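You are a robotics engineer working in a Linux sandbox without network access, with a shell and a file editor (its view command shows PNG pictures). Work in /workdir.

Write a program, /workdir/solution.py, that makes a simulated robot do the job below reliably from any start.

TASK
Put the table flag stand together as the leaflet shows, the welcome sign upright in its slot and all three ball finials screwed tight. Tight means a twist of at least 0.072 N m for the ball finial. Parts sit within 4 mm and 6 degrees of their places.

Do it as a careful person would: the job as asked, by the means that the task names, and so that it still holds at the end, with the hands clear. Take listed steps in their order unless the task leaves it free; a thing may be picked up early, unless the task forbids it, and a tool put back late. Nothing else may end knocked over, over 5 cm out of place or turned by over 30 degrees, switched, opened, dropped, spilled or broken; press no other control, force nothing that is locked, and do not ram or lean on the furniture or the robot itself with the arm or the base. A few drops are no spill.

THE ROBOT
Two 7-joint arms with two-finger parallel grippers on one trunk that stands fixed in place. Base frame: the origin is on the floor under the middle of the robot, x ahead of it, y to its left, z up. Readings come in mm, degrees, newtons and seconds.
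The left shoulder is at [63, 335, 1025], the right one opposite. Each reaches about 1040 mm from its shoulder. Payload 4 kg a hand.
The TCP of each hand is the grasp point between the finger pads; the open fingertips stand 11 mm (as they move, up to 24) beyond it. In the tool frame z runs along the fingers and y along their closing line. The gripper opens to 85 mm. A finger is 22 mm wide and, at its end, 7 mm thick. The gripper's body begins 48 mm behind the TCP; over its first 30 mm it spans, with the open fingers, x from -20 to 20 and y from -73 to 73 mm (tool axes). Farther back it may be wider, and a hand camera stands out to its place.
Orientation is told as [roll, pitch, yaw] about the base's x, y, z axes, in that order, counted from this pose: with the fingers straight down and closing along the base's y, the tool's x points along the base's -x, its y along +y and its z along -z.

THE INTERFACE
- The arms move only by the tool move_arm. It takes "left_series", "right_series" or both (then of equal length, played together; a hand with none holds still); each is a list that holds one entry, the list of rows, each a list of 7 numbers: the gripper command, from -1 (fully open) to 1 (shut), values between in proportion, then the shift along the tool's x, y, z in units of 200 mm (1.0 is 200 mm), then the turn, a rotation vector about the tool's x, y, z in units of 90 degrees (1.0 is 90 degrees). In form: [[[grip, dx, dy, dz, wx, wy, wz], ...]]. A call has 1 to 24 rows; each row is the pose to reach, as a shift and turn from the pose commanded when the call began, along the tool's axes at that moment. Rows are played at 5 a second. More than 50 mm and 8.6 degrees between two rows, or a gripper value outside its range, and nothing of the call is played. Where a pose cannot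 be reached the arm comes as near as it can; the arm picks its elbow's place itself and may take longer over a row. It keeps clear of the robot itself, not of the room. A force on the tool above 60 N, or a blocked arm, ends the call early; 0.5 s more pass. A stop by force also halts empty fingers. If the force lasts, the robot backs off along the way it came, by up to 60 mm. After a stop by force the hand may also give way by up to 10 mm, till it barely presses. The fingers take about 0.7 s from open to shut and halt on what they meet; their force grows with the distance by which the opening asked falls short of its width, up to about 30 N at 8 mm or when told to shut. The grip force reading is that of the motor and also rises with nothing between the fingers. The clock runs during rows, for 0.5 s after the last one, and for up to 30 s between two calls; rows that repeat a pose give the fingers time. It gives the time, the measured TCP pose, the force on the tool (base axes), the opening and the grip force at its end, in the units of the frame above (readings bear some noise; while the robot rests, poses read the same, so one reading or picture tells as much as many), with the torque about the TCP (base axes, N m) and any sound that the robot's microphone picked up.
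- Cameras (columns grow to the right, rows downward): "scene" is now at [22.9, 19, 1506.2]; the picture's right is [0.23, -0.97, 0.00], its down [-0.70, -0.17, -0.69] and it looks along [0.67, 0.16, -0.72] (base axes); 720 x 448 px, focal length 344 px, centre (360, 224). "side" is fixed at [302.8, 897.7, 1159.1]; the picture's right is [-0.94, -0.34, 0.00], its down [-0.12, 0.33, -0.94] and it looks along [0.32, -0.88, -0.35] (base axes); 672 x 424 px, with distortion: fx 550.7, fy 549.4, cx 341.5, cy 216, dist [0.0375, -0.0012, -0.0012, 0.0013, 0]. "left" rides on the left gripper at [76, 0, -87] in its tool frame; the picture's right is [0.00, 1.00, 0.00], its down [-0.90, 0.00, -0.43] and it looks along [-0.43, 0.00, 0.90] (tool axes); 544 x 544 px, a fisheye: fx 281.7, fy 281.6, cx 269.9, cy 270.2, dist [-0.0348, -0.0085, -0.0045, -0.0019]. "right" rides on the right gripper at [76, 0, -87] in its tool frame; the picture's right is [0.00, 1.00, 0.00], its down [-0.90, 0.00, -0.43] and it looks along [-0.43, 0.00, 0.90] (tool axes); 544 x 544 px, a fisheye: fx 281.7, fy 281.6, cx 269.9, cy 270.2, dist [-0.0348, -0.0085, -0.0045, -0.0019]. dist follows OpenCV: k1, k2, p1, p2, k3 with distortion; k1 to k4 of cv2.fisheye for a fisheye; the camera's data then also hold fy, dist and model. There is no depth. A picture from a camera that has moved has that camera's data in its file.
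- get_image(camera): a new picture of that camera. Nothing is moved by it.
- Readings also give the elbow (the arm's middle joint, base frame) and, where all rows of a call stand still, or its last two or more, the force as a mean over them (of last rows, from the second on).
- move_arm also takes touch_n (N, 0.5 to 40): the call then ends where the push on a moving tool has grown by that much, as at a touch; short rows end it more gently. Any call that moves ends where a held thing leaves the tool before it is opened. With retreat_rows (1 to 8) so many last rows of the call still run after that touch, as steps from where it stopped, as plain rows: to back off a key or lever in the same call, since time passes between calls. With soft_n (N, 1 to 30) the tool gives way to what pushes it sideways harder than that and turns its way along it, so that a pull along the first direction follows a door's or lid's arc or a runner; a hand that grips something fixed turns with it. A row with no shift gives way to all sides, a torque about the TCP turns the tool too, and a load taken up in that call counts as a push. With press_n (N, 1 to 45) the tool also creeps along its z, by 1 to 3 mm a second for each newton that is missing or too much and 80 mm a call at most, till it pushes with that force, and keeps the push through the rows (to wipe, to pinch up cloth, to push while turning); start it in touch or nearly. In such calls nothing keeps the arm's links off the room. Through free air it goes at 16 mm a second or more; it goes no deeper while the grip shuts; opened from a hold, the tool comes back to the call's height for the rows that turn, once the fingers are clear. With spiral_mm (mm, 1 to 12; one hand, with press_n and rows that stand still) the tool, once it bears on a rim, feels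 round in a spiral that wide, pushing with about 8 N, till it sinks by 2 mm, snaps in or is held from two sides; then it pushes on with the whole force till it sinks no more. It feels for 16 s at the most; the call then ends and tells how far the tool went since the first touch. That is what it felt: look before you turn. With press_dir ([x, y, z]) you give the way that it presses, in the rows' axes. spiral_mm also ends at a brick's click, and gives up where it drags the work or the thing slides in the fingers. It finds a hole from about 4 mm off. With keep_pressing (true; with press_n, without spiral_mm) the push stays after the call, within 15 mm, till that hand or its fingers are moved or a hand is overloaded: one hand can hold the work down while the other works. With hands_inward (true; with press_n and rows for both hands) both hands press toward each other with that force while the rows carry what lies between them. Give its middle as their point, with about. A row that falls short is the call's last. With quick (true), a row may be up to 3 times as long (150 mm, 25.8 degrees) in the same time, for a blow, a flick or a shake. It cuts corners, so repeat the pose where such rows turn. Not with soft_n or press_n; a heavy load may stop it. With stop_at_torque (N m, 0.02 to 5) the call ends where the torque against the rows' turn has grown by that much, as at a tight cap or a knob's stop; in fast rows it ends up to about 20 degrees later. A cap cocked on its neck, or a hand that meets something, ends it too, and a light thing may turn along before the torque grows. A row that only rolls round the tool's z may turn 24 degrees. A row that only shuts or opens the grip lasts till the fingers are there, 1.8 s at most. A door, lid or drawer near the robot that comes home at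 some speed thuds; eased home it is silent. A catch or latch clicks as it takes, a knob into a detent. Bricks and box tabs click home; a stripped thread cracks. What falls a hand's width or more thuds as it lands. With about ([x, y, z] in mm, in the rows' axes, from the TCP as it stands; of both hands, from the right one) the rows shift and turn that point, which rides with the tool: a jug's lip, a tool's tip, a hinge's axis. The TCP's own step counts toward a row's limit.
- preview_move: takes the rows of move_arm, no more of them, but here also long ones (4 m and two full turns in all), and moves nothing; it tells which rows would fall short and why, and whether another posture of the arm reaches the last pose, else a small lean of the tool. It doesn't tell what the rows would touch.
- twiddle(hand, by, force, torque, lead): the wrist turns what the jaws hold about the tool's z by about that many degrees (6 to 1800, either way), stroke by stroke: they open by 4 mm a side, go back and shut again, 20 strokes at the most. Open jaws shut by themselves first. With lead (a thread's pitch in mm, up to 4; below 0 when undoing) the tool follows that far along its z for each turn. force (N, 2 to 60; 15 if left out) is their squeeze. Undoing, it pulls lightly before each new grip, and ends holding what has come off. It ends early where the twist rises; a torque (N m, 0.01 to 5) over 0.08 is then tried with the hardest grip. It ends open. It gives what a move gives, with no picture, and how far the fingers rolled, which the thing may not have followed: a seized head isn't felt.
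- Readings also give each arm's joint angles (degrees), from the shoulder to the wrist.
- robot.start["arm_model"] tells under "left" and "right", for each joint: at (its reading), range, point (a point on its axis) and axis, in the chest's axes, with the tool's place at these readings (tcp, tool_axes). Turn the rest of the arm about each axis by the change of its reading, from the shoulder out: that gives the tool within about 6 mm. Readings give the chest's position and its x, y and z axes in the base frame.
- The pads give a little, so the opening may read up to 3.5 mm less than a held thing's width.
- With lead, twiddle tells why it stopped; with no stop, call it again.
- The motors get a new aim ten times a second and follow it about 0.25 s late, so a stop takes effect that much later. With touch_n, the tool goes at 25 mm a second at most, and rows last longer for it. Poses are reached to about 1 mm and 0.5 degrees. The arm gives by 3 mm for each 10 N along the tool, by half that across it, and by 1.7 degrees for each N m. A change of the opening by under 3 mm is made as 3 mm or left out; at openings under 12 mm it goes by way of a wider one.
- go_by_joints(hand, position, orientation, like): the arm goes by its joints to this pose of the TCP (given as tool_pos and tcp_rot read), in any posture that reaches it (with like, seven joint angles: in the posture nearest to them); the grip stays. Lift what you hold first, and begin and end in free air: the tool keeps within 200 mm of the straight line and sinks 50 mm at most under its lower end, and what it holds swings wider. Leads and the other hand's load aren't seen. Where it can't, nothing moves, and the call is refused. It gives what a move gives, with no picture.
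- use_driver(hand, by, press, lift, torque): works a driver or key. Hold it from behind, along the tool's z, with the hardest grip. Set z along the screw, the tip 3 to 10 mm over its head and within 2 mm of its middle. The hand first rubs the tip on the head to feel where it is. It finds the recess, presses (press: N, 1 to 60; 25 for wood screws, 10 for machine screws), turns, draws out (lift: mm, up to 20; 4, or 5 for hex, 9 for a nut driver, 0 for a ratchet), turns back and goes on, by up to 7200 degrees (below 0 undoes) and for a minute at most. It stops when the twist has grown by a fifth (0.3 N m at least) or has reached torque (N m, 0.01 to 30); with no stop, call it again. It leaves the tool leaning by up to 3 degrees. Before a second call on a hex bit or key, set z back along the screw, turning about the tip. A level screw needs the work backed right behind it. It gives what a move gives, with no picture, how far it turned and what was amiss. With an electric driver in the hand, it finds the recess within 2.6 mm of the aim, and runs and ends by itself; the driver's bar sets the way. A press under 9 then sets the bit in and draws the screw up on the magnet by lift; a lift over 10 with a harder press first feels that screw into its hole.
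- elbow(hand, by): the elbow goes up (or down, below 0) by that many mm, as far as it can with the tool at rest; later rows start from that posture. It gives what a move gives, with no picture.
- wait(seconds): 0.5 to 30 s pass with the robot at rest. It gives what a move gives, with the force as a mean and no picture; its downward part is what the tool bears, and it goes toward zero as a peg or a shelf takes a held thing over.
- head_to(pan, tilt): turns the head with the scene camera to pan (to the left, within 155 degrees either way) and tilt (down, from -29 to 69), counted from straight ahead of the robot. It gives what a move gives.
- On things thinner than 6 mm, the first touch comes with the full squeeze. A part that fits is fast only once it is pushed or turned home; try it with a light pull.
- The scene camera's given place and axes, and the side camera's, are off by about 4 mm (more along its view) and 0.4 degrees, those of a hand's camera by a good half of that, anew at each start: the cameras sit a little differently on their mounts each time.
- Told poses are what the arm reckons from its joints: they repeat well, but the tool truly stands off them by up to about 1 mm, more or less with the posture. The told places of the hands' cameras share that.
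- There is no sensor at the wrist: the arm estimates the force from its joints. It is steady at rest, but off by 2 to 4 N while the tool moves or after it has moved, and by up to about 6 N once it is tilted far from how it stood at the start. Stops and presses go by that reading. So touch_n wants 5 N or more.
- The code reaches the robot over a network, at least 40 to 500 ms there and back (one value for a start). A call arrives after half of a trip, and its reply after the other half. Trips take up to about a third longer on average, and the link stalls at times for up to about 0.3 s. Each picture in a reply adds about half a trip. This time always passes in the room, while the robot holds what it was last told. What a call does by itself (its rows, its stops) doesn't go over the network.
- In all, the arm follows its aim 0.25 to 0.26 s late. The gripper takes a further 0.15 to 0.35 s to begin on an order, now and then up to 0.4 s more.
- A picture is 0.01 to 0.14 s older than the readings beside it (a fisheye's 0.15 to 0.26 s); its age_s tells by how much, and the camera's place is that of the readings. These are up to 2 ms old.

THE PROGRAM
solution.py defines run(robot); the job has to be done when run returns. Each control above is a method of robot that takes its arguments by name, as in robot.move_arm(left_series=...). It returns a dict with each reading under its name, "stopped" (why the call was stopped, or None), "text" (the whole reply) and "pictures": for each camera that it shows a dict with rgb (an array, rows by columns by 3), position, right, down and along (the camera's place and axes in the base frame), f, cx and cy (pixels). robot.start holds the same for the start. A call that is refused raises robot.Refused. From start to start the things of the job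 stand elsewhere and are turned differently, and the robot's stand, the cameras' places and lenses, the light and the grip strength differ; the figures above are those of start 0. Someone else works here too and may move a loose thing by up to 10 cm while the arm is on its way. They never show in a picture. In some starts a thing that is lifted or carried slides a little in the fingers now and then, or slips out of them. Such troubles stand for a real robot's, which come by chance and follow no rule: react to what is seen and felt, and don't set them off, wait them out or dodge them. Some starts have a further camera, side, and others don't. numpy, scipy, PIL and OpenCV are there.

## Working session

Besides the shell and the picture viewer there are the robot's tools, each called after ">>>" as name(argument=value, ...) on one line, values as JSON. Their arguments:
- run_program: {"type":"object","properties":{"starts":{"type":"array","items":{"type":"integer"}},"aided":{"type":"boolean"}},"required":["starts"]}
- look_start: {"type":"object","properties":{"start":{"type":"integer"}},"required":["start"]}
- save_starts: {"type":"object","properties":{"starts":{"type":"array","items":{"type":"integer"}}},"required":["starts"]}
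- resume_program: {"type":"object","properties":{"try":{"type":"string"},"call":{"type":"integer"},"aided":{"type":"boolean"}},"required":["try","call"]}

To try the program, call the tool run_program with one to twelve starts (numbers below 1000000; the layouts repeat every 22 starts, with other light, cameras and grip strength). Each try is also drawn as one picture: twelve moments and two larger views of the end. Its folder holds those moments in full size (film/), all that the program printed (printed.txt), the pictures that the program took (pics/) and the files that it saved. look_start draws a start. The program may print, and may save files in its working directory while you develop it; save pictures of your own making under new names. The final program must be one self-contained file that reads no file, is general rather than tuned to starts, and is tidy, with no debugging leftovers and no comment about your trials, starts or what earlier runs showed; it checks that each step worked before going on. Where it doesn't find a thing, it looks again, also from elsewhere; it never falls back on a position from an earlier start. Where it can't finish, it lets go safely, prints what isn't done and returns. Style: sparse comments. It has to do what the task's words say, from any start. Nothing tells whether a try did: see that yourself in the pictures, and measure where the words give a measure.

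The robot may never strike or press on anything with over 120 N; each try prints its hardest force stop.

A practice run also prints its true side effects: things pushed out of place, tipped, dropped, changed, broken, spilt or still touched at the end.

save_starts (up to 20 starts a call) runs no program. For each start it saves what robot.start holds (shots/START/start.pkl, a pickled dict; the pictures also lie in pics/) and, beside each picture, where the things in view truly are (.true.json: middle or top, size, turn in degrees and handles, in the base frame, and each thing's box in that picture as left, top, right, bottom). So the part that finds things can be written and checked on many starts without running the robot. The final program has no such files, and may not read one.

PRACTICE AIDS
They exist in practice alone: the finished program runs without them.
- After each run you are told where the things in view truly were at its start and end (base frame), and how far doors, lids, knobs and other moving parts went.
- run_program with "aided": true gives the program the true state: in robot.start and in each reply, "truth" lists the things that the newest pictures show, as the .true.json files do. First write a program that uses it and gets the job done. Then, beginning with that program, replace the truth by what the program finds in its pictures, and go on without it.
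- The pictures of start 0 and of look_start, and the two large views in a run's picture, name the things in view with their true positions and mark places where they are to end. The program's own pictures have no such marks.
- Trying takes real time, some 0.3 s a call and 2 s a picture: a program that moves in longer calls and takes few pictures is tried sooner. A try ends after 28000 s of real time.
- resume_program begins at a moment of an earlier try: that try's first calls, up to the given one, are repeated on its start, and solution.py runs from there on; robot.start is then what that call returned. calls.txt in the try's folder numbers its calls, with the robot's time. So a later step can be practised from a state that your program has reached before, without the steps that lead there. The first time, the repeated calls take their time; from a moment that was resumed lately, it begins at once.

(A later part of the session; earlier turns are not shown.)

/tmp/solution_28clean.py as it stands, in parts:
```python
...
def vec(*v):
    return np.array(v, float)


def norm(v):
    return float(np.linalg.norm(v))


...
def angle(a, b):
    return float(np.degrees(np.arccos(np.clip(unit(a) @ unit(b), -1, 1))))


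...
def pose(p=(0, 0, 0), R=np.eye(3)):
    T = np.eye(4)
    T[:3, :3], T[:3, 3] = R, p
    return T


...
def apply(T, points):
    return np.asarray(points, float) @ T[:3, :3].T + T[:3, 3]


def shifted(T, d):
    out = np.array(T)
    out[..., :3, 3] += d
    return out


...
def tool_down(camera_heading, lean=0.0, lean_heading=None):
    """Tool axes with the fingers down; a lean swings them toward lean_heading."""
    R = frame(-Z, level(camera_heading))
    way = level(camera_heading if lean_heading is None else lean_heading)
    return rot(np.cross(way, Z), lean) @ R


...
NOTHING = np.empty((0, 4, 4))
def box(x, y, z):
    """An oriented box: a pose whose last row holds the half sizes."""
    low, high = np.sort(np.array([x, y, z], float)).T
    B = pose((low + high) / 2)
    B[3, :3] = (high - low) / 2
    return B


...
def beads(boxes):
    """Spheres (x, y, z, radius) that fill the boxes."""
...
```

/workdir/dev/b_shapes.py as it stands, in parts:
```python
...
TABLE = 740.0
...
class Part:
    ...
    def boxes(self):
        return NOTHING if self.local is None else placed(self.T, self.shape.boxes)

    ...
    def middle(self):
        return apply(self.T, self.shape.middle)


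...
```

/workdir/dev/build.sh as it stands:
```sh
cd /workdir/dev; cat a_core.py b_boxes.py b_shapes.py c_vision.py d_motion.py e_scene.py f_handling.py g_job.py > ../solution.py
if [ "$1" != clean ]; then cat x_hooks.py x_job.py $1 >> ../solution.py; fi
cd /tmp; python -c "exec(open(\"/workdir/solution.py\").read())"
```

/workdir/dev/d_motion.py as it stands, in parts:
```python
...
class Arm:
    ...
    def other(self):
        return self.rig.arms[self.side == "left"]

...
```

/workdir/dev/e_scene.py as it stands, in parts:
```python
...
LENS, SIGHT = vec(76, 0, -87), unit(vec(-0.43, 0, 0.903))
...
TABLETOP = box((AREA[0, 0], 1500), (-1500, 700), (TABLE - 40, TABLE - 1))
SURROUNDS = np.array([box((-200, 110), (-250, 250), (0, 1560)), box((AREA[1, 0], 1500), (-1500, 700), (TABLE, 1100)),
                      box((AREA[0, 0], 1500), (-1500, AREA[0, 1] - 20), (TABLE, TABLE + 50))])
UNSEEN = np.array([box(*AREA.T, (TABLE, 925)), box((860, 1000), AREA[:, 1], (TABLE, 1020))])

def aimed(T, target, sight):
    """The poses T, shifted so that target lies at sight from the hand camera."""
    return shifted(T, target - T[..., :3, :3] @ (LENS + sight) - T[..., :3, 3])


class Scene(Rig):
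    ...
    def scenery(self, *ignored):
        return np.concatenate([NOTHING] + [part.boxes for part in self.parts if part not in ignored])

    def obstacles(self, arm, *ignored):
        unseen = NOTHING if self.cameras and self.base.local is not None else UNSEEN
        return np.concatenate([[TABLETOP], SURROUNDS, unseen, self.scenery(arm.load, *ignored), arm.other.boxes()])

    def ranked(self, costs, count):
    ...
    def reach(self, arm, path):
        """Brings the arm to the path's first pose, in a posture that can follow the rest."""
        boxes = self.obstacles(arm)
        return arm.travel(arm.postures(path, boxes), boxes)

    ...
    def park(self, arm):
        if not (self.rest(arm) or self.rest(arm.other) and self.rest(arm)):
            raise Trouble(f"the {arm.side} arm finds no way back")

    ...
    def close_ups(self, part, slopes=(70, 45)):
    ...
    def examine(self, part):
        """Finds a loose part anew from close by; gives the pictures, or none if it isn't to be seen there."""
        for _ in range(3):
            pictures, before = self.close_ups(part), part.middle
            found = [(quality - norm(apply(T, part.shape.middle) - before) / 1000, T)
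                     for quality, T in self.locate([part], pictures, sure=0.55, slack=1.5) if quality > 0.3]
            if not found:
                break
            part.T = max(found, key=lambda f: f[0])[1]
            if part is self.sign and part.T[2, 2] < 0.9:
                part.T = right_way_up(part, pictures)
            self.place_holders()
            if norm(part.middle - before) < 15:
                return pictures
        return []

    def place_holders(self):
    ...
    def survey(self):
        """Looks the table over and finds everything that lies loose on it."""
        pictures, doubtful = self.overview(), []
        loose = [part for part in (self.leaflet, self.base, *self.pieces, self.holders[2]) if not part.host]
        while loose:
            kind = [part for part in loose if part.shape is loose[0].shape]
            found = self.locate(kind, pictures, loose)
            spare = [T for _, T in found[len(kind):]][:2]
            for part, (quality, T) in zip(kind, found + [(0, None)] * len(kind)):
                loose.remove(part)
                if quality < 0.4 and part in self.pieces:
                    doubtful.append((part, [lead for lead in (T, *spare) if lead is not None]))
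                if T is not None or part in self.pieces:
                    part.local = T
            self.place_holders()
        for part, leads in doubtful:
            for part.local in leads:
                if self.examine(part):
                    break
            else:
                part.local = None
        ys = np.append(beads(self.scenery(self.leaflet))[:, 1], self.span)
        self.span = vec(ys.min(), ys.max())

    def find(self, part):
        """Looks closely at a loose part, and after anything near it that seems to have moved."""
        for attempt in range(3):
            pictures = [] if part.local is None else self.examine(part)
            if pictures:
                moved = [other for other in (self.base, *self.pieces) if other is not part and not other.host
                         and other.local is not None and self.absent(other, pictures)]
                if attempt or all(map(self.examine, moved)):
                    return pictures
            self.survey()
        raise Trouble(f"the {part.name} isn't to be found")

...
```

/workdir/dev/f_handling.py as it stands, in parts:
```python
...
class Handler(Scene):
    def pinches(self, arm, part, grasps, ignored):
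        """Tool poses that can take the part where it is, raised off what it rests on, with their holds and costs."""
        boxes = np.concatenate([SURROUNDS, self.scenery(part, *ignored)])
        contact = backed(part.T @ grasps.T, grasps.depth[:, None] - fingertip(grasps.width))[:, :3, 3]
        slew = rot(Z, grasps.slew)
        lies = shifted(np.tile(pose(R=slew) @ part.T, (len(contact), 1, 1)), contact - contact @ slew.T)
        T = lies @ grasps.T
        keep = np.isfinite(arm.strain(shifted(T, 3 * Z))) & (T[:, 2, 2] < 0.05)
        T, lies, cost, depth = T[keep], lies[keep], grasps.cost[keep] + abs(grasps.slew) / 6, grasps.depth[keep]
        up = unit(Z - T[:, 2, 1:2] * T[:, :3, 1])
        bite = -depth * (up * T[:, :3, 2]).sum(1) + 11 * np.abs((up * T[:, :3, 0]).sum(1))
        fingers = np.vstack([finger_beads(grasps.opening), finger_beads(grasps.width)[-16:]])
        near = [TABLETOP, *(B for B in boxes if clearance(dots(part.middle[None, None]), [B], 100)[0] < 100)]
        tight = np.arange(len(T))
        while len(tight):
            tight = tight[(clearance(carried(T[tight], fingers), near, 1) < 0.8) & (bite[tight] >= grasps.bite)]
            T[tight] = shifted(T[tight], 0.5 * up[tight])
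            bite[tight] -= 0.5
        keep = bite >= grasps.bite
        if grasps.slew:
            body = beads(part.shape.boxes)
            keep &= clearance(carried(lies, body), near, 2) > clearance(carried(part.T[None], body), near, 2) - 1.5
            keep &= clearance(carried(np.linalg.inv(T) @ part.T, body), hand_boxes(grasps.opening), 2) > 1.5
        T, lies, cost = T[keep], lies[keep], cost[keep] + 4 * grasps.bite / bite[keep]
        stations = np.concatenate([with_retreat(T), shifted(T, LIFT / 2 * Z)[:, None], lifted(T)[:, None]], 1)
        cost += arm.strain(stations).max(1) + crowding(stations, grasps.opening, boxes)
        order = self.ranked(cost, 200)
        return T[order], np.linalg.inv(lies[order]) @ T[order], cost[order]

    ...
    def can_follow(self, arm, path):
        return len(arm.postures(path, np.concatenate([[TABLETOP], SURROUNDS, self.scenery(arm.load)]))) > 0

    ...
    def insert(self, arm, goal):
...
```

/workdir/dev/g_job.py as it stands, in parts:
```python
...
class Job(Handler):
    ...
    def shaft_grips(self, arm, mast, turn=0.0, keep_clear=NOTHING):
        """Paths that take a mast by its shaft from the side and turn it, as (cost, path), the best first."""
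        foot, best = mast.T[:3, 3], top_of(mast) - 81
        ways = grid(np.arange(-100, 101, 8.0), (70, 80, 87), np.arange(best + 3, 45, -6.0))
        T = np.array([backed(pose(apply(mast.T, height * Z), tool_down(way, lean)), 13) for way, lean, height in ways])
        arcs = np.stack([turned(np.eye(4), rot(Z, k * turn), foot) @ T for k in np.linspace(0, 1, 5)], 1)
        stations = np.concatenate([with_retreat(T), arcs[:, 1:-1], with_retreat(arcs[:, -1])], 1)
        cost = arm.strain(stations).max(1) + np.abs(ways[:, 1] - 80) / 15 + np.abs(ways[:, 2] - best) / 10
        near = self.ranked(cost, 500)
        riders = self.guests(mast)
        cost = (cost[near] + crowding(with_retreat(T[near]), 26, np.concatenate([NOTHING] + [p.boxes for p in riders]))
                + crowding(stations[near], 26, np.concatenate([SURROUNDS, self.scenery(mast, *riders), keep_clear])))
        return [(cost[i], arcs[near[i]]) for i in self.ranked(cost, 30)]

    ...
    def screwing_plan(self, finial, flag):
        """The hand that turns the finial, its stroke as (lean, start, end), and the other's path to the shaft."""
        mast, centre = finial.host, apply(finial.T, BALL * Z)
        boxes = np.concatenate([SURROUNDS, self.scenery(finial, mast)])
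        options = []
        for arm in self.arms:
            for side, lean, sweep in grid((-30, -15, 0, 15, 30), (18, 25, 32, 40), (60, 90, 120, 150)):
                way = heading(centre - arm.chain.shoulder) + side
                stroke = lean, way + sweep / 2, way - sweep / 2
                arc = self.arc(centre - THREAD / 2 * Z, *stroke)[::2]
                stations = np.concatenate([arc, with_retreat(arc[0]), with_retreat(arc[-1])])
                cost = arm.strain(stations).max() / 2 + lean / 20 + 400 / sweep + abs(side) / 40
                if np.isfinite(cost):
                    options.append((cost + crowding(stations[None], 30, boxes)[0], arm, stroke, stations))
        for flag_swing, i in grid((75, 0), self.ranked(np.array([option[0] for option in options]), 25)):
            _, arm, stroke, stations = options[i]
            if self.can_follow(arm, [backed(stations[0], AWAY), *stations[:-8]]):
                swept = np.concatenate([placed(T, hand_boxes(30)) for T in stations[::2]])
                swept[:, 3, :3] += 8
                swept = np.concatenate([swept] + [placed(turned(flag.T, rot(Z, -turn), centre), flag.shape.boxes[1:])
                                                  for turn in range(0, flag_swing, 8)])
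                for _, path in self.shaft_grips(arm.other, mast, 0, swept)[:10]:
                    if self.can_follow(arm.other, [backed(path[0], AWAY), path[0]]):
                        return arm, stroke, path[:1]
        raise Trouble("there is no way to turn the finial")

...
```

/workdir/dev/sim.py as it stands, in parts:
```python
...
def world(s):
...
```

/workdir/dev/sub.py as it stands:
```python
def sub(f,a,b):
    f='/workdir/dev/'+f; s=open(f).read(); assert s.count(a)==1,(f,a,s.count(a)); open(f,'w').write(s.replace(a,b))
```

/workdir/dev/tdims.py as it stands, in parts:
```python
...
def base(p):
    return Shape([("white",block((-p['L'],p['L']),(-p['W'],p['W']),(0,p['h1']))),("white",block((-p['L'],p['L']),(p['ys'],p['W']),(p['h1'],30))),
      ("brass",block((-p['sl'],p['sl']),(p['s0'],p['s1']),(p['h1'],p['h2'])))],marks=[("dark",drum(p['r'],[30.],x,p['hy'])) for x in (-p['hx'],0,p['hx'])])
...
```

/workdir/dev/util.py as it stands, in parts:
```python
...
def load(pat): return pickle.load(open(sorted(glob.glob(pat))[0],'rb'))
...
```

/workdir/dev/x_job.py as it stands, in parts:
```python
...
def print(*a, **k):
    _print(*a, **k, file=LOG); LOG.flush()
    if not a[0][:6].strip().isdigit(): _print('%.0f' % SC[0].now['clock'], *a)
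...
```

View /tmp/m.png

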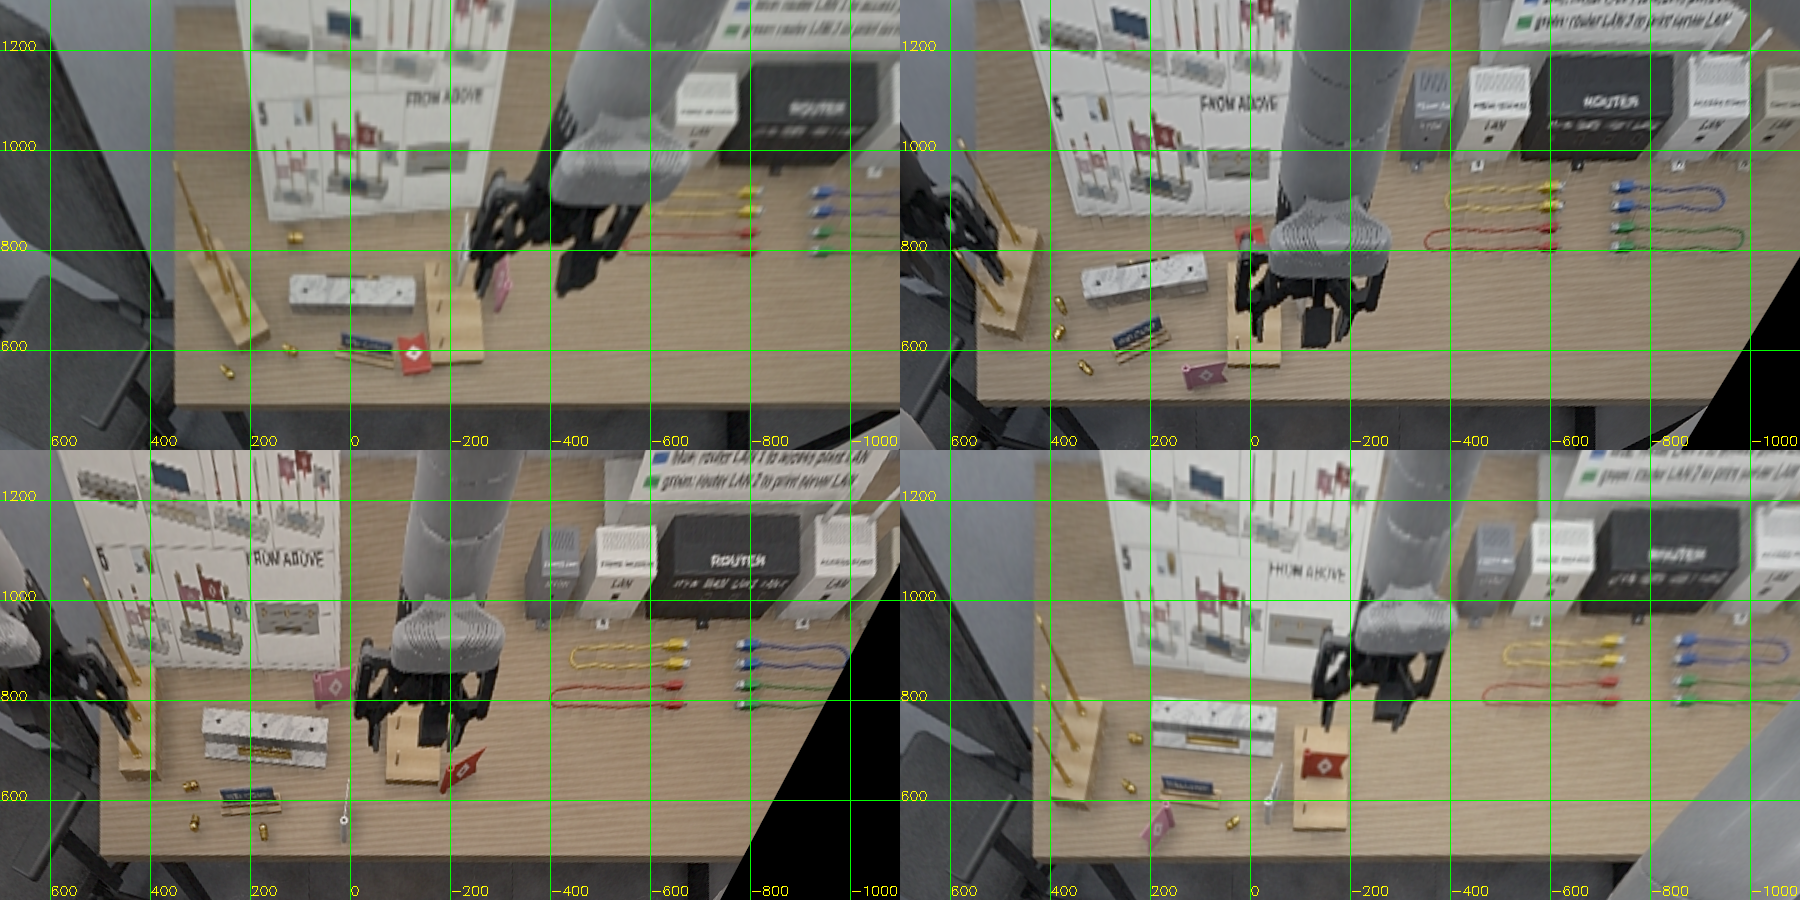

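```bash
cd /workdir/dev; cat > /tmp/ed.py <<'EOF'
import sys; sys.path.insert(0,'/workdir/dev')
from sub import sub
sub('e_scene.py', """UNSEEN = np.array(""", """CHAIR_BACK = box((765, 1500), (55, 800), (TABLE - 200, 990))  # past the table's left end, counted from the last thing
UNSEEN = np.array(""")
sub('e_scene.py', """    def obstacles(self, arm, *ignored):
        unseen = NOTHING if self.cameras and self.base.local is not None else UNSEEN
        return np.concatenate([[TABLETOP], SURROUNDS, unseen, self.scenery(arm.load, *ignored), arm.other.boxes()])
""", """    def solids(self, *ignored):
        return np.concatenate([SURROUNDS, [shifted(CHAIR_BACK, self.span[1] * Y)], self.scenery(*ignored)])

    def obstacles(self, arm):
        unseen = NOTHING if self.cameras and self.base.local is not None else UNSEEN
        return np.concatenate([[TABLETOP], unseen, self.solids(arm.load), arm.other.boxes()])

    def widen_span(self, boxes):
        ys = np.append(beads(boxes)[:, 1], self.span)
        self.span = vec(ys.min(), ys.max())
""")
sub('e_scene.py', """            if norm(part.middle - before) < 15:
""", """            if norm(part.middle - before) < 15:
                self.widen_span(part.boxes)
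""")
sub('e_scene.py', """        for part, leads in doubtful:
""", """        self.widen_span(self.scenery(self.leaflet, *(part for part, _ in doubtful)))
        for part, leads in doubtful:
""")
sub('e_scene.py', """        ys = np.append(beads(self.scenery(self.leaflet))[:, 1], self.span)
        self.span = vec(ys.min(), ys.max())

    def find""", """
    def find""")
s=open('f_handling.py').read()
print(s.count("np.concatenate([SURROUNDS, self.scenery(part, *ignored)])"))
open('f_handling.py','w').write(s.replace("np.concatenate([SURROUNDS, self.scenery(part, *ignored)])","self.solids(part, *ignored)"))
sub('f_handling.py', "np.concatenate([[TABLETOP], SURROUNDS, self.scenery(arm.load)])", "[TABLETOP, *self.solids(arm.load)]")
sub('g_job.py', "np.concatenate([SURROUNDS, self.scenery(mast, *riders), keep_clear])", "[*self.solids(mast, *riders), *keep_clear]")
sub('g_job.py', "np.concatenate([SURROUNDS, self.scenery(finial, mast)])", "self.solids(finial, mast)")
EOF
python /tmp/ed.py; grep -n "SURROUNDS\|obstacles(\|\.solids(" [a-g]_*.py; awk 'length>120{print FILENAME": "FNR}' [a-g]_*.py
```

```text
2
e_scene.py:11:SURROUNDS = np.array([box((-200, 110), (-250, 250), (0, 1560)), box((AREA[1, 0], 1500), (-1500, 700), (TABLE, 1100)),
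e_scene.py:42:        return np.concatenate([SURROUNDS, [shifted(CHAIR_BACK, self.span[1] * Y)], self.scenery(*ignored)])
e_scene.py:44:    def obstacles(self, arm):
e_scene.py:46:        return np.concatenate([[TABLETOP], unseen, self.solids(arm.load), arm.other.boxes()])
e_scene.py:59:        boxes = self.obstacles(arm)
e_scene.py:96:        boxes = np.concatenate([self.obstacles(arm), keep_clear])
f_handling.py:63:        boxes = self.solids(part, *ignored)
f_handling.py:102:        boxes = self.solids(part, *ignored)
f_handling.py:107:        return len(arm.postures(path, [TABLETOP, *self.solids(arm.load)])) > 0
g_job.py:120:                + crowding(stations[near], 26, [*self.solids(mast, *riders), *keep_clear]))
g_job.py:169:        boxes = self.solids(finial, mast)
```

```bash
cd /workdir/dev; sed -i 's/self\.solids(/self.barriers(/g; s/def solids(self/def barriers(self/' e_scene.py f_handling.py g_job.py; awk 'length>120{print FILENAME": "FNR}' [a-g]_*.py; export OMP_NUM_THREADS=1; cat > tover.py <<'EOF'
from lib import *
# offline: can the overview and close-ups be reached with the chair in the model
from sim import world
class Sim(FakeRobot):
    def __init__(s,now): s.start=dict(now); s.job=None
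    def go_by_joints(s,hand,position,orientation,like): return {hand+'_tool_pos':position,hand+'_tcp_rot':orientation,hand+'_joint angles':like}
class J(Job):
    def snap(s,arm):
        s.n+=1
        class P: eye=apply(arm.T,LENS)
        return P
Arm.open_to=lambda s,o:None
for n in eval(sys.argv[1]):
    j=J(Sim(pickle.load(open(f'/workdir/shots/{n}/start.pkl','rb')))); j.n=0; k=[]
    for arm in j.arms:
        j.park(arm.other); rows=(420, 200) if arm.out > 0 else (-240, -20)
        k.append(sum(j.reach(arm,[aimed(pose(R=R),(x,y,TABLE+10),350*SIGHT)]) for x, R, order in ((740, tool_down(0, 25), 1), (590, tool_down(0, 25), -1),(600, tool_down(180, 12, 0), 1)) for y in rows[::order]))
    j.cameras={1:1}
    for q in world(n):
        p=[p for p in j.parts if p.name==q.name and p.local is None][0]; p.T=q.T
    j.place_holders(); j.widen_span(j.scenery(j.leaflet)); out=[]
    for p in [j.masts[0]]+sorted(j.finials,key=lambda f:-f.middle[1]-f.middle[0])[:1]:
        ps=j.close_ups(p); out.append([(round(norm(q.eye-p.middle)),round(90-angle(q.eye-p.middle,Z))) for q in ps]+[round(angle(ps[0].eye-p.middle,ps[-1].eye-p.middle))])
    print(n,k,j.span,out,flush=True)
EOF
(python tplan.py 'range(0,22)' > /tmp/plan_a.txt 2>&1 &) ; python tover.py 'range(22)'
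```

```text
0 [6, 6] [-118.64  440.28] [[(234, 67), (232, 45), 54], [(155, 73), (155, 44), 63]]
1 [6, 6] [-261.19  360.58] [[(234, 67), (232, 45), 44], [(155, 71), (154, 45), 65]]
2 [6, 6] [-200.47  360.28] [[(234, 67), (232, 45), 54], [(155, 72), (155, 44), 62]]
3 [6, 6] [-172.5   386.33] [[(234, 67), (232, 46), 44], [(155, 73), (156, 38), 61]]
4 [6, 6] [-214.31  397.45] [[(234, 67), (232, 45), 54], [(155, 71), (156, 38), 64]]
5 [6, 6] [-179.27  353.6 ] [[(234, 67), (232, 45), 54], [(155, 71), (193, 39), 70]]
6 [6, 6] [-232.84  349.14] [[(234, 67), (232, 45), 54], [(155, 73), (154, 34), 58]]
7 [6, 6] [-252.94  432.28] [[(234, 67), (232, 45), 44], [(154, 72), (156, 44), 64]]
8 [6, 6] [-283.94  342.41] [[(234, 67), (231, 40), 53], [(155, 68), (193, 49), 61]]
9 [6, 6] [-206.5   380.56] [[(234, 67), (232, 45), 54], [(155, 71), (154, 45), 63]]
10 [6, 6] [-237.65  362.14] [[(234, 67), (230, 31), 57], [(155, 71), (154, 45), 61]]
11 [6, 6] [-229.39  392.67] [[(234, 67), (232, 46), 44], [(155, 73), (154, 45), 45]]
12 [6, 6] [-294.85  295.21] [[(234, 67), (230, 31), 57], [(155, 73), (155, 33), 58]]
13 [6, 6] [-299.27  247.23] [[(234, 67), (230, 31), 57], [(155, 71), (154, 45), 65]]
14 [6, 6] [-223.12  300.44] [[(234, 67), (232, 45), 44], [(155, 73), (154, 34), 58]]
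15 [6, 6] [-217.25  435.23] [[(234, 67), (232, 46), 44], [(155, 71), (154, 45), 64]]
16 [6, 6] [-312.03  285.23] [[(234, 67), (231, 40), 53], [(155, 71), (193, 44), 62]]
17 [6, 6] [-273.05  408.95] [[(234, 67), (232, 45), 54], [(154, 72), (155, 39), 56]]
18 [6, 6] [-166.01  459.  ] [[(234, 67), (232, 45), 54], [(155, 71), (154, 45), 64]]
19 [6, 6] [-101.35  508.35] [[(234, 67), (230, 31), 57], [(155, 71), (155, 39), 70]]
20 [6, 6] [-254.13  326.51] [[(234, 67), (230, 31), 57], [(155, 71), (156, 38), 64]]
21 [6, 6] [-230.39  375.71] [[(234, 67), (230, 31), 57], [(154, 72), (156, 44), 62]]
```

```bash
while pgrep -f tplan.py >/dev/null; do sleep 5; done; cut -c1-30 /tmp/plan_a.txt | tr '\n' ';'; cd /workdir/dev; sh build.sh
```

```text
0 True 15s x752 we:l4/15 sh:l1;1 True 16s x738 we:l4/15 sh:r1;2 True 17s x742 ba:r18/28>asid;3 True 15s x737 we:l4/15 sh:r1;4 True 20s x739 wh:r14/21>asid;5 True 19s x714 re:l2/45>aside;6 True 18s x718 ba:l18/28>asid;7 True 16s x712 we:l4/15 sh:l1;8 True 16s x753 we:r4/30 sh:r1;9 True 29s x726 pi:r14/28>asid;10 True 18s x737 ba:r18/17>asi;11 True 17s x749 ba:l18/28>asi;12 True 16s x706 ba:l30/30>asi;13 True 17s x738 we:l4/30 sh:l;14 True 18s x708 ba:l18/28>asi;15 True 12s x745 we:l4/15 sh:l;16 True 18s x707 ba:l18/17>asi;17 True 15s x720 ba:l18/28>asi;18 True 16s x747 wh:l14/21>asi;19 True 15s x728 re:r55/20>asi;20 True 16s x719 ba:l18/2>asid;21 True 15s x733 ba:l30/30>asi;
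```

>>> run_program(starts=[106,107,108,109,110,111,112,113,114,115,116,122], aided=true)

```text
start 106: the program ran to its end; ended at 2539 s after 1276 calls; force stops 0; side effects: none; picture: runs/040_start106/film.png
truly, at the start (base frame, mm): flag stand base middle [747.0, 163.0, 755.0], turned -91.0 degrees; short mast middle [563.0, 365.0, 816.0], turned 1.0 degrees; pink flag middle [660.0, -94.0, 781.0], turned 54.0 degrees; tall mast middle [703.0, 367.0, 833.0], turned 1.0 degrees; red flag middle [526.0, -1.0, 767.0], turned 66.0 degrees; short mast middle [633.0, 366.0, 816.0], turned 1.0 degrees; white flag middle [815.0, -56.0, 744.0], turned -80.0 degrees; welcome sign middle [649.0, 242.0, 766.0], turned -70.0 degrees; ball finial middle [651.0, 103.0, 749.0], turned -156.0 degrees; ball finial middle [635.0, 454.0, 749.0], turned -124.0 degrees; ball finial middle [578.0, 131.0, 749.0], turned 86.0 degrees; sign holder middle [649.0, 242.0, 748.0], turned -70.0 degrees; mast holder middle [633.0, 366.0, 754.0], turned -89.0 degrees; flag holder middle [684.0, -94.0, 761.0], turned -72.0 degrees
truly, at the end (base frame, mm): flag stand base middle [747.0, 163.0, 755.0], turned -91.0 degrees; short mast middle [762.0, 253.0, 818.0], turned -38.0 degrees; pink flag middle [762.0, 218.0, 851.0], turned -91.0 degrees; tall mast middle [761.0, 162.0, 835.0], turned -78.0 degrees; red flag middle [761.0, 128.0, 886.0], turned -91.0 degrees; short mast middle [760.0, 73.0, 818.0], turned -58.0 degrees; white flag middle [759.0, 38.0, 851.0], turned -91.0 degrees; welcome sign middle [722.0, 163.0, 766.0], turned -91.0 degrees; ball finial middle [761.0, 162.0, 929.0], turned 76.0 degrees; ball finial middle [763.0, 253.0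, 894.0], turned -145.0 degrees; ball finial middle [760.0, 73.0, 894.0], turned 130.0 degrees; mast holder middle [633.0, 366.0, 754.0], turned -89.0 degrees; sign holder middle [649.0, 242.0, 748.0], turned -70.0 degrees
581 Could not put the white flag on: stopped (left hand): the held thing left the tool; the commanded pose is now the measured one
2006 Could not put a finial on: stopped (left hand): the held thing left the tool; the commanded pose is now the measured one
2539 The flag stand is together.
2539 cpu 174 pictures 280

start 107: the program ran to its end; ended at 2342 s after 1150 calls; force stops 0; side effects: none; picture: runs/040_start107/film.png
truly, at the start (base frame, mm): flag stand base middle [728.0, 206.0, 755.0], turned 99.0 degrees; short mast middle [649.0, 484.0, 816.0], turned -14.0 degrees; pink flag middle [524.0, 86.0, 767.0], turned -81.0 degrees; tall mast middle [785.0, 451.0, 833.0], turned -14.0 degrees; red flag middle [789.0, -4.0, 751.0], turned -168.0 degrees; short mast middle [717.0, 468.0, 816.0], turned -14.0 degrees; white flag middle [692.0, -94.0, 767.0], turned 12.0 degrees; welcome sign middle [604.0, 218.0, 766.0], turned -64.0 degrees; ball finial middle [623.0, 378.0, 749.0], turned 146.0 degrees; ball finial middle [677.0, 375.0, 749.0], turned -152.0 degrees; ball finial middle [553.0, 327.0, 749.0], turned -130.0 degrees; flag holder middle [656.0, -8.0, 761.0], turned -90.0 degrees; sign holder middle [604.0, 218.0, 748.0], turned -64.0 degrees
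truly, at the end (base frame, mm): flag stand base middle [728.0, 207.0, 755.0], turned 99.0 degrees; short mast middle [727.0, 116.0, 818.0], turned -14.0 degrees; pink flag middle [722.0, 150.0, 851.0], turned 99.0 degrees; tall mast middle [714.0, 204.0, 835.0], turned -28.0 degrees; red flag middle [708.0, 239.0, 886.0], turned 99.0 degrees; short mast middle [700.0, 294.0, 818.0], turned -47.0 degrees; white flag middle [695.0, 328.0, 851.0], turned 99.0 degrees; welcome sign middle [752.0, 210.0, 766.0], turned -81.0 degrees; ball finial middle [700.0, 294.0, 894.0], turned 152.0 degrees; ball finial middle [714.0, 204.0, 929.0], turned -175.0 degrees; ball finial middle [727.0, 116.0, 894.0], turned -169.0 degrees; mast holder middle [717.0, 468.0, 754.0], turned -104.0 degrees; sign holder middle [604.0, 218.0, 748.0], turned -64.0 degrees
594 Could not put the white flag on: stopped in row 6 (left hand): the held thing left the tool; the commanded pose is now the measured one
2342 The flag stand is together.
2342 cpu 157 pictures 247

start 108: the program ran to its end; ended at 2532 s after 1080 calls; force stops 0; side effects: none; picture: runs/040_start108/film.png
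truly, at the start (base frame, mm): flag stand base middle [719.0, 47.0, 755.0], turned -96.0 degrees; short mast middle [583.0, 290.0, 816.0], turned 6.0 degrees; pink flag middle [508.0, 114.0, 767.0], turned 81.0 degrees; tall mast middle [722.0, 304.0, 833.0], turned 6.0 degrees; red flag middle [684.0, -242.0, 767.0], turned -17.0 degrees; short mast middle [652.0, 297.0, 816.0], turned 6.0 degrees; white flag middle [628.0, 170.0, 767.0], turned 71.0 degrees; welcome sign middle [602.0, 19.0, 766.0], turned -98.0 degrees; ball finial middle [582.0, -81.0, 749.0], turned -30.0 degrees; ball finial middle [743.0, 215.0, 749.0], turned -178.0 degrees; ball finial middle [564.0, 218.0, 749.0], turned -93.0 degrees; mast holder middle [652.0, 297.0, 754.0], turned -84.0 degrees; sign holder middle [602.0, 19.0, 748.0], turned -98.0 degrees; flag holder middle [655.0, -162.0, 761.0], turned -90.0 degrees
truly, at the end (base frame, mm): flag stand base middle [719.0, 47.0, 755.0], turned -96.0 degrees; short mast middle [743.0, 135.0, 818.0], turned -27.0 degrees; pink flag middle [739.0, 101.0, 851.0], turned -96.0 degrees; tall mast middle [733.0, 46.0, 835.0], turned -20.0 degrees; red flag middle [730.0, 11.0, 886.0], turned -96.0 degrees; short mast middle [724.0, -44.0, 818.0], turned -35.0 degrees; white flag middle [720.0, -79.0, 851.0], turned -97.0 degrees; welcome sign middle [694.0, 49.0, 766.0], turned -96.0 degrees; ball finial middle [724.0, -44.0, 894.0], turned 130.0 degrees; ball finial middle [733.0, 46.0, 929.0], turned -108.0 degrees; ball finial middle [743.0, 135.0, 894.0], turned 90.0 degrees; mast holder middle [652.0, 297.0, 754.0], turned -84.0 degrees
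2532 The flag stand is together.
2532 cpu 138 pictures 234

start 109: the program ran to its end; ended at 1758 s after 814 calls; force stops 0; side effects: none; picture: runs/040_start109/film.png
truly, at the start (base frame, mm): flag stand base middle [733.0, 84.0, 755.0], turned 86.0 degrees; short mast middle [571.0, 294.0, 816.0], turned -1.0 degrees; pink flag middle [745.0, -206.0, 767.0], turned -36.0 degrees; tall mast middle [711.0, 290.0, 833.0], turned -1.0 degrees; red flag middle [602.0, -172.0, 754.0], turned 82.0 degrees; short mast middle [641.0, 292.0, 816.0], turned -1.0 degrees; white flag middle [630.0, -155.0, 760.0], turned 108.0 degrees; welcome sign middle [623.0, 169.0, 766.0], turned -87.0 degrees; ball finial middle [793.0, 257.0, 749.0], turned 148.0 degrees; ball finial middle [681.0, 372.0, 749.0], turned -142.0 degrees; ball finial middle [531.0, 46.0, 749.0], turned -132.0 degrees; flag holder middle [655.0, -112.0, 761.0], turned -90.0 degrees
truly, at the end (base frame, mm): flag stand base middle [733.0, 83.0, 755.0], turned 86.0 degrees; short mast middle [712.0, -6.0, 818.0], turned -19.0 degrees; pink flag middle [738.0, 18.0, 851.0], turned 42.0 degrees; tall mast middle [718.0, 84.0, 835.0], turned -66.0 degrees; red flag middle [745.0, 108.0, 886.0], turned 42.0 degrees; short mast middle [724.0, 174.0, 818.0], turned -34.0 degrees; white flag middle [718.0, 209.0, 851.0], turned 101.0 degrees; welcome sign middle [757.0, 82.0, 766.0], turned -94.0 degrees; ball finial middle [610.0, 13.0, 749.0], turned 3.0 degrees; ball finial middle [681.0, 372.0, 749.0], turned -142.0 degrees; ball finial middle [531.0, 46.0, 749.0], turned -132.0 degrees; sign holder middle [623.0, 169.0, 748.0], turned -87.0 degrees; mast holder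 middle [641.0, 292.0, 754.0], turned -91.0 degrees; flag holder middle [655.0, -112.0, 761.0], turned -90.0 degrees; leaflet middle [975.0, 87.0, 873.0], turned -101.0 degrees
196 Could not bring the red flag forward: stopped in row 1 (right hand): the held thing left the tool; the commanded pose is now the measured one
305 Could not bring the red flag forward: the red flag has left the tool
529 Could not bring the ball finial forward: stopped in row 6 (left hand): the held thing left the tool; the commanded pose is now the measured one
924 Could not set a mast: the right arm fell short
1206 Could not put the white flag on: stopped in row 6 (right hand): the held thing left the tool; the commanded pose is now the measured one
1758 Could not put a finial on: the right arm finds no way back
1758 Could not put a finial on: the right arm finds no way back
1758 Could not put a finial on: the right arm finds no way back
1758 Could not put a finial on: the right arm finds no way back
1758 Could not put a finial on: the right arm finds no way back
1758 Could not put a finial on: the right arm finds no way back
1758 Could not put a finial on: the right arm finds no way back
1758 Could not draw the hands back: the right arm finds no way back
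1758 Not done: the ball finial isn't mounted; the ball finial isn't mounted; the ball finial isn't mounted; a finial isn't tight; a finial isn't tight; a finial isn't tight
1758 cpu 233 pictures 168

start 110: the program ran to its end; ended at 2243 s after 1096 calls; force stops 0; side effects: none; picture: runs/040_start110/film.png
truly, at the start (base frame, mm): flag stand base middle [752.0, 181.0, 755.0], turned -94.0 degrees; short mast middle [585.0, 360.0, 816.0], turned 0.0 degrees; pink flag middle [557.0, 260.0, 767.0], turned 175.0 degrees; tall mast middle [725.0, 360.0, 833.0], turned 0.0 degrees; red flag middle [637.0, -78.0, 755.0], turned 66.0 degrees; short mast middle [655.0, 360.0, 816.0], turned 0.0 degrees; white flag middle [782.0, 5.0, 767.0], turned -96.0 degrees; welcome sign middle [628.0, 130.0, 766.0], turned -122.0 degrees; ball finial middle [532.0, 214.0, 749.0], turned -94.0 degrees; ball finial middle [636.0, 435.0, 749.0], turned -5.0 degrees; ball finial middle [544.0, 155.0, 749.0], turned -127.0 degrees; flag holder middle [694.0, -45.0, 761.0], turned -96.0 degrees; mast holder middle [655.0, 360.0, 754.0], turned -90.0 degrees; sign holder middle [628.0, 130.0, 748.0], turned -122.0 degrees
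truly, at the end (base frame, mm): flag stand base middle [752.0, 181.0, 755.0], turned -94.0 degrees; short mast middle [760.0, 90.0, 818.0], turned -4.0 degrees; pink flag middle [771.0, 235.0, 851.0], turned -94.0 degrees; tall mast middle [766.0, 180.0, 835.0], turned -11.0 degrees; red flag middle [764.0, 146.0, 886.0], turned -94.0 degrees; short mast middle [773.0, 270.0, 818.0], turned -125.0 degrees; white flag middle [757.0, 56.0, 851.0], turned -94.0 degrees; welcome sign middle [727.0, 183.0, 766.0], turned 86.0 degrees; ball finial middle [766.0, 180.0, 929.0], turned 83.0 degrees; ball finial middle [773.0, 270.0, 894.0], turned 96.0 degrees; ball finial middle [760.0, 90.0, 894.0], turned 71.0 degrees; mast holder middle [655.0, 360.0, 754.0], turned -90.0 degrees
2243 The flag stand is together.
2243 cpu 155 pictures 255

start 111: the program ran to its end; ended at 2043 s after 1069 calls; force stops 0; side effects: none; picture: runs/040_start111/film.png
truly, at the start (base frame, mm): flag stand base middle [738.0, 81.0, 755.0], turned -94.0 degrees; short mast middle [641.0, 335.0, 816.0], turned -23.0 degrees; pink flag middle [713.0, -205.0, 781.0], turned 168.0 degrees; tall mast middle [770.0, 281.0, 833.0], turned -23.0 degrees; red flag middle [635.0, -247.0, 767.0], turned -160.0 degrees; short mast middle [705.0, 308.0, 816.0], turned -23.0 degrees; white flag middle [584.0, -15.0, 767.0], turned 155.0 degrees; welcome sign middle [630.0, 100.0, 766.0], turned -90.0 degrees; ball finial middle [576.0, 132.0, 749.0], turned -37.0 degrees; ball finial middle [654.0, -40.0, 749.0], turned 133.0 degrees; ball finial middle [641.0, 203.0, 749.0], turned 46.0 degrees; sign holder middle [630.0, 100.0, 748.0], turned -90.0 degrees; mast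 holder middle [705.0, 308.0, 754.0], turned -113.0 degrees
truly, at the end (base frame, mm): flag stand base middle [738.0, 81.0, 755.0], turned -94.0 degrees; short mast middle [747.0, -9.0, 818.0], turned -70.0 degrees; pink flag middle [757.0, 136.0, 851.0], turned -93.0 degrees; tall mast middle [753.0, 80.0, 835.0], turned 26.0 degrees; red flag middle [751.0, 46.0, 886.0], turned -93.0 degrees; short mast middle [759.0, 170.0, 818.0], turned 28.0 degrees; white flag middle [745.0, -44.0, 851.0], turned -94.0 degrees; welcome sign middle [714.0, 83.0, 766.0], turned 86.0 degrees; ball finial middle [753.0, 80.0, 929.0], turned 135.0 degrees; ball finial middle [759.0, 170.0, 894.0], turned 95.0 degrees; ball finial middle [747.0, -9.0, 894.0], turned -178.0 degrees; mast holder middle [706.0, 308.0, 754.0], turned -113.0 degrees
2043 The flag stand is together.
2043 cpu 137 pictures 239

start 112: the program ran to its end; ended at 2175 s after 1071 calls; force stops 0; side effects: none; picture: runs/040_start112/film.png
truly, at the start (base frame, mm): flag stand base middle [742.0, 93.0, 755.0], turned -82.0 degrees; short mast middle [551.0, 339.0, 816.0], turned 0.0 degrees; pink flag middle [734.0, -124.0, 781.0], turned -19.0 degrees; tall mast middle [691.0, 338.0, 833.0], turned 0.0 degrees; red flag middle [659.0, 25.0, 767.0], turned 94.0 degrees; short mast middle [621.0, 339.0, 816.0], turned 0.0 degrees; white flag middle [606.0, -198.0, 767.0], turned 4.0 degrees; welcome sign middle [617.0, 114.0, 766.0], turned -83.0 degrees; ball finial middle [533.0, 108.0, 749.0], turned 148.0 degrees; ball finial middle [810.0, -78.0, 749.0], turned 57.0 degrees; ball finial middle [674.0, 249.0, 749.0], turned 93.0 degrees; mast holder middle [621.0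, 339.0, 754.0], turned -90.0 degrees; flag holder middle [655.0, -113.0, 761.0], turned -90.0 degrees; sign holder middle [617.0, 114.0, 748.0], turned -83.0 degrees
truly, at the end (base frame, mm): flag stand base middle [742.0, 92.0, 755.0], turned -82.0 degrees; short mast middle [745.0, 183.0, 818.0], turned -127.0 degrees; pink flag middle [750.0, 149.0, 851.0], turned -83.0 degrees; tall mast middle [756.0, 94.0, 835.0], turned -98.0 degrees; red flag middle [761.0, 59.0, 886.0], turned -82.0 degrees; short mast middle [769.0, 4.0, 818.0], turned -67.0 degrees; white flag middle [773.0, -30.0, 851.0], turned -82.0 degrees; welcome sign middle [718.0, 89.0, 766.0], turned -82.0 degrees; ball finial middle [769.0, 4.0, 894.0], turned 72.0 degrees; ball finial middle [756.0, 94.0, 929.0], turned 130.0 degrees; ball finial middle [745.0, 183.0, 894.0], turned 83.0 degrees; mast holder middle [621.0, 339.0, 754.0], turned -90.0 degrees
297 Could not set a mast: the right arm finds no way there
2175 The flag stand is together.
2175 cpu 135 pictures 234

start 113: the program ran to its end; ended at 388 s after 178 calls; force stops 0; side effects: none; picture: runs/040_start113/film.png
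truly, at the start (base frame, mm): flag stand base middle [737.0, 83.0, 755.0], turned -96.0 degrees; short mast middle [620.0, 363.0, 816.0], turned -10.0 degrees; pink flag middle [530.0, 190.0, 767.0], turned 142.0 degrees; tall mast middle [758.0, 338.0, 833.0], turned -10.0 degrees; red flag middle [638.0, -129.0, 781.0], turned -95.0 degrees; short mast middle [689.0, 350.0, 816.0], turned -10.0 degrees; white flag middle [595.0, -35.0, 767.0], turned -20.0 degrees; welcome sign middle [612.0, 131.0, 766.0], turned -98.0 degrees; ball finial middle [627.0, 251.0, 749.0], turned 50.0 degrees; ball finial middle [723.0, 241.0, 749.0], turned -98.0 degrees; ball finial middle [553.0, 47.0, 749.0], turned -53.0 degrees; flag holder middle [641.0, -127.0, 761.0], turned -90.0 degrees; sign holder middle [612.0, 131.0, 748.0], turned -98.0 degrees; mast holder middle [689.0, 350.0, 754.0], turned -100.0 degrees
truly, at the end (base frame, mm): flag stand base middle [754.0, 80.0, 755.0], turned -99.0 degrees; short mast middle [620.0, 363.0, 816.0], turned -10.0 degrees; pink flag middle [530.0, 190.0, 767.0], turned 142.0 degrees; tall mast middle [758.0, 338.0, 833.0], turned -10.0 degrees; red flag middle [638.0, -129.0, 781.0], turned -95.0 degrees; short mast middle [689.0, 350.0, 816.0], turned -10.0 degrees; white flag middle [595.0, -35.0, 767.0], turned -20.0 degrees; welcome sign middle [552.0, 267.0, 758.0], turned 30.0 degrees; ball finial middle [627.0, 251.0, 749.0], turned 50.0 degrees; ball finial middle [723.0, 241.0, 749.0], turned -98.0 degrees; ball finial middle [553.0, 47.0, 749.0], turned -53.0 degrees; mast holder middle [689.0, 350.0, 754.0], turned -100.0 degrees
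185 Could not put the sign in its slot: the base isn't where it was
259 Could not draw the base nearer: the right arm fell short
262 Could not draw the base nearer: the right arm fell short
332 Could not draw the base nearer: the right arm fell short
335 Could not draw the base nearer: the right arm fell short
365 Could not draw the base nearer: the right arm fell short
368 Could not draw the base nearer: the right arm fell short
388 Not done: the welcome sign isn't mounted; the tall mast isn't mounted; the short mast isn't mounted; the short mast isn't mounted; the pink flag isn't mounted; the red flag isn't mounted; the white flag isn't mounted; the ball finial isn't mounted; the ball finial isn't mounted; the ball finial isn't mounted; a finial isn't tight; a finial isn't tight; a finial isn't tight
388 cpu 33 pictures 37

start 114: the program ran to its end; ended at 2374 s after 1208 calls; force stops 0; side effects: none; picture: runs/040_start114/film.png
truly, at the start (base frame, mm): flag stand base middle [739.0, 78.0, 755.0], turned -94.0 degrees; short mast middle [576.0, 373.0, 816.0], turned -15.0 degrees; pink flag middle [544.0, -4.0, 767.0], turned -7.0 degrees; tall mast middle [711.0, 337.0, 833.0], turned -15.0 degrees; red flag middle [537.0, 179.0, 767.0], turned 11.0 degrees; short mast middle [644.0, 355.0, 816.0], turned -15.0 degrees; white flag middle [779.0, -168.0, 744.0], turned -77.0 degrees; welcome sign middle [652.0, 144.0, 766.0], turned -94.0 degrees; ball finial middle [630.0, -6.0, 749.0], turned -6.0 degrees; ball finial middle [739.0, 262.0, 749.0], turned -140.0 degrees; ball finial middle [541.0, 248.0, 749.0], turned -159.0 degrees; flag holder middle [639.0, -138.0, 761.0], turned -83.0 degrees; mast holder middle [644.0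, 355.0, 754.0], turned -105.0 degrees; sign holder middle [652.0, 144.0, 748.0], turned -94.0 degrees
truly, at the end (base frame, mm): flag stand base middle [739.0, 78.0, 755.0], turned -94.0 degrees; short mast middle [759.0, 167.0, 818.0], turned 11.0 degrees; pink flag middle [783.0, 140.0, 851.0], turned -49.0 degrees; tall mast middle [754.0, 77.0, 835.0], turned -140.0 degrees; red flag middle [751.0, 43.0, 886.0], turned -95.0 degrees; short mast middle [748.0, -13.0, 818.0], turned -123.0 degrees; white flag middle [745.0, -47.0, 851.0], turned -94.0 degrees; welcome sign middle [714.0, 80.0, 766.0], turned 86.0 degrees; ball finial middle [754.0, 77.0, 929.0], turned -38.0 degrees; ball finial middle [863.0, 74.0, 751.0], turned -48.0 degrees; ball finial middle [748.0, -13.0, 894.0], turned 62.0 degrees; sign holder middle [651.0, 144.0, 748.0], turned -94.0 degrees; mast holder middle [644.0, 355.0, 754.0], turned -105.0 degrees; flag holder middle [639.0, -138.0, 761.0], turned -83.0 degrees; leaflet middle [969.0, 127.0, 873.0], turned -86.0 degrees
1343 Could not put a finial on: the ball finial isn't seen in its place
1448 Could not put a finial on: the fingers closed to 0 mm
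2034 Could not put a finial on: there is no grasp for the ball finial
2091 Could not put a finial on: there is no grasp for the ball finial
2142 Could not put a finial on: there is no grasp for the ball finial
2271 Could not put a finial on: there is no grasp for the ball finial
2344 Could not put a finial on: there is no grasp for the ball finial
2374 stopped early
2374 cpu 209 pictures 261

start 115: the program ran to its end; ended at 2716 s after 1122 calls; force stops 0; side effects: none; picture: runs/040_start115/film.png
truly, at the start (base frame, mm): flag stand base middle [714.0, 102.0, 755.0], turned -89.0 degrees; short mast middle [558.0, 332.0, 816.0], turned -3.0 degrees; pink flag middle [661.0, -138.0, 781.0], turned -96.0 degrees; tall mast middle [698.0, 325.0, 833.0], turned -3.0 degrees; red flag middle [788.0, 88.0, 767.0], turned 92.0 degrees; short mast middle [628.0, 328.0, 816.0], turned -3.0 degrees; white flag middle [602.0, 133.0, 767.0], turned -71.0 degrees; welcome sign middle [635.0, 118.0, 766.0], turned -88.0 degrees; ball finial middle [562.0, 0.0, 749.0], turned -95.0 degrees; ball finial middle [590.0, 214.0, 749.0], turned -85.0 degrees; ball finial middle [531.0, 102.0, 749.0], turned -94.0 degrees; mast holder middle [628.0, 328.0, 754.0], turned -93.0 degrees; flag holder middle [668.0, -104.0, 761.0], turned -96.0 degrees; sign holder middle [635.0, 118.0, 748.0], turned -88.0 degrees
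truly, at the end (base frame, mm): flag stand base middle [713.0, 101.0, 755.0], turned -90.0 degrees; short mast middle [728.0, 192.0, 818.0], turned -73.0 degrees; pink flag middle [727.0, 157.0, 851.0], turned -90.0 degrees; tall mast middle [727.0, 102.0, 835.0], turned -143.0 degrees; red flag middle [727.0, 67.0, 886.0], turned -90.0 degrees; short mast middle [727.0, 12.0, 818.0], turned -29.0 degrees; white flag middle [727.0, -23.0, 851.0], turned -90.0 degrees; welcome sign middle [689.0, 101.0, 766.0], turned -90.0 degrees; ball finial middle [727.0, 102.0, 929.0], turned 64.0 degrees; ball finial middle [727.0, 12.0, 894.0], turned 87.0 degrees; ball finial middle [728.0, 192.0, 894.0], turned 82.0 degrees; mast holder middle [628.0, 328.0, 754.0], turned -93.0 degrees
667 Could not set a mast: the right arm fell short
2716 The flag stand is together.
2716 cpu 153 pictures 241

start 116: the program ran to its end; ended at 2060 s after 1003 calls; force stops 0; side effects: none; picture: runs/040_start116/film.png
truly, at the start (base frame, mm): flag stand base middle [718.0, 127.0, 755.0], turned -90.0 degrees; short mast middle [550.0, 327.0, 816.0], turned -4.0 degrees; pink flag middle [600.0, -134.0, 744.0], turned -105.0 degrees; tall mast middle [690.0, 318.0, 833.0], turned -4.0 degrees; red flag middle [697.0, -47.0, 767.0], turned 178.0 degrees; short mast middle [620.0, 323.0, 816.0], turned -4.0 degrees; white flag middle [756.0, -152.0, 781.0], turned 9.0 degrees; welcome sign middle [639.0, 94.0, 766.0], turned -90.0 degrees; ball finial middle [792.0, 240.0, 749.0], turned 56.0 degrees; ball finial middle [534.0, -92.0, 749.0], turned -56.0 degrees; ball finial middle [562.0, 190.0, 749.0], turned 4.0 degrees; mast holder middle [620.0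, 323.0, 754.0], turned -94.0 degrees; flag holder middle [732.0, -169.0, 761.0], turned -102.0 degrees; sign holder middle [639.0, 94.0, 748.0], turned -90.0 degrees
truly, at the end (base frame, mm): flag stand base middle [718.0, 127.0, 755.0], turned -90.0 degrees; short mast middle [732.0, 37.0, 818.0], turned -33.0 degrees; pink flag middle [732.0, 182.0, 851.0], turned -91.0 degrees; tall mast middle [733.0, 127.0, 835.0], turned 25.0 degrees; red flag middle [733.0, 92.0, 886.0], turned -91.0 degrees; short mast middle [733.0, 216.0, 818.0], turned -81.0 degrees; white flag middle [732.0, 2.0, 851.0], turned -90.0 degrees; welcome sign middle [693.0, 127.0, 766.0], turned 90.0 degrees; ball finial middle [732.0, 37.0, 894.0], turned 69.0 degrees; ball finial middle [733.0, 127.0, 929.0], turned 86.0 degrees; ball finial middle [733.0, 216.0, 894.0], turned 84.0 degrees; mast holder middle [620.0, 323.0, 754.0], turned -94.0 degrees
2060 The flag stand is together.
2060 cpu 120 pictures 217

start 122: the program ran to its end; ended at 2365 s after 1059 calls; force stops 0; side effects: none; picture: runs/040_start122/film.png
truly, at the start (base frame, mm): flag stand base middle [706.0, -6.0, 755.0], turned 89.0 degrees; short mast middle [634.0, 201.0, 816.0], turned 29.0 degrees; pink flag middle [716.0, -293.0, 767.0], turned 3.0 degrees; tall mast middle [756.0, 269.0, 833.0], turned 29.0 degrees; red flag middle [591.0, -127.0, 744.0], turned 9.0 degrees; short mast middle [695.0, 235.0, 816.0], turned 29.0 degrees; white flag middle [756.0, -215.0, 781.0], turned 0.0 degrees; welcome sign middle [590.0, -32.0, 766.0], turned -102.0 degrees; ball finial middle [817.0, 109.0, 749.0], turned -84.0 degrees; ball finial middle [594.0, 116.0, 749.0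], turned 62.0 degrees; ball finial middle [550.0, 240.0, 749.0], turned 43.0 degrees; mast holder middle [695.0, 235.0, 754.0], turned -61.0 degrees; sign holder middle [590.0, -32.0, 748.0], turned -102.0 degrees; flag holder middle [669.0, -206.0, 761.0], turned -87.0 degrees
truly, at the end (base frame, mm): flag stand base middle [706.0, -5.0, 755.0], turned 88.0 degrees; short mast middle [694.0, 85.0, 818.0], turned 54.0 degrees; pink flag middle [691.0, -60.0, 851.0], turned 88.0 degrees; tall mast middle [692.0, -5.0, 835.0], turned 6.0 degrees; red flag middle [693.0, 30.0, 886.0], turned 89.0 degrees; short mast middle [689.0, -95.0, 818.0], turned 96.0 degrees; white flag middle [695.0, 120.0, 851.0], turned 88.0 degrees; welcome sign middle [731.0, -6.0, 766.0], turned -92.0 degrees; ball finial middle [692.0, -5.0, 929.0], turned -108.0 degrees; ball finial middle [694.0, 85.0, 894.0], turned -146.0 degrees; ball finial middle [689.0, -95.0, 894.0], turned 170.0 degrees
2364 The flag stand is together.
2364 cpu 135 pictures 222
```

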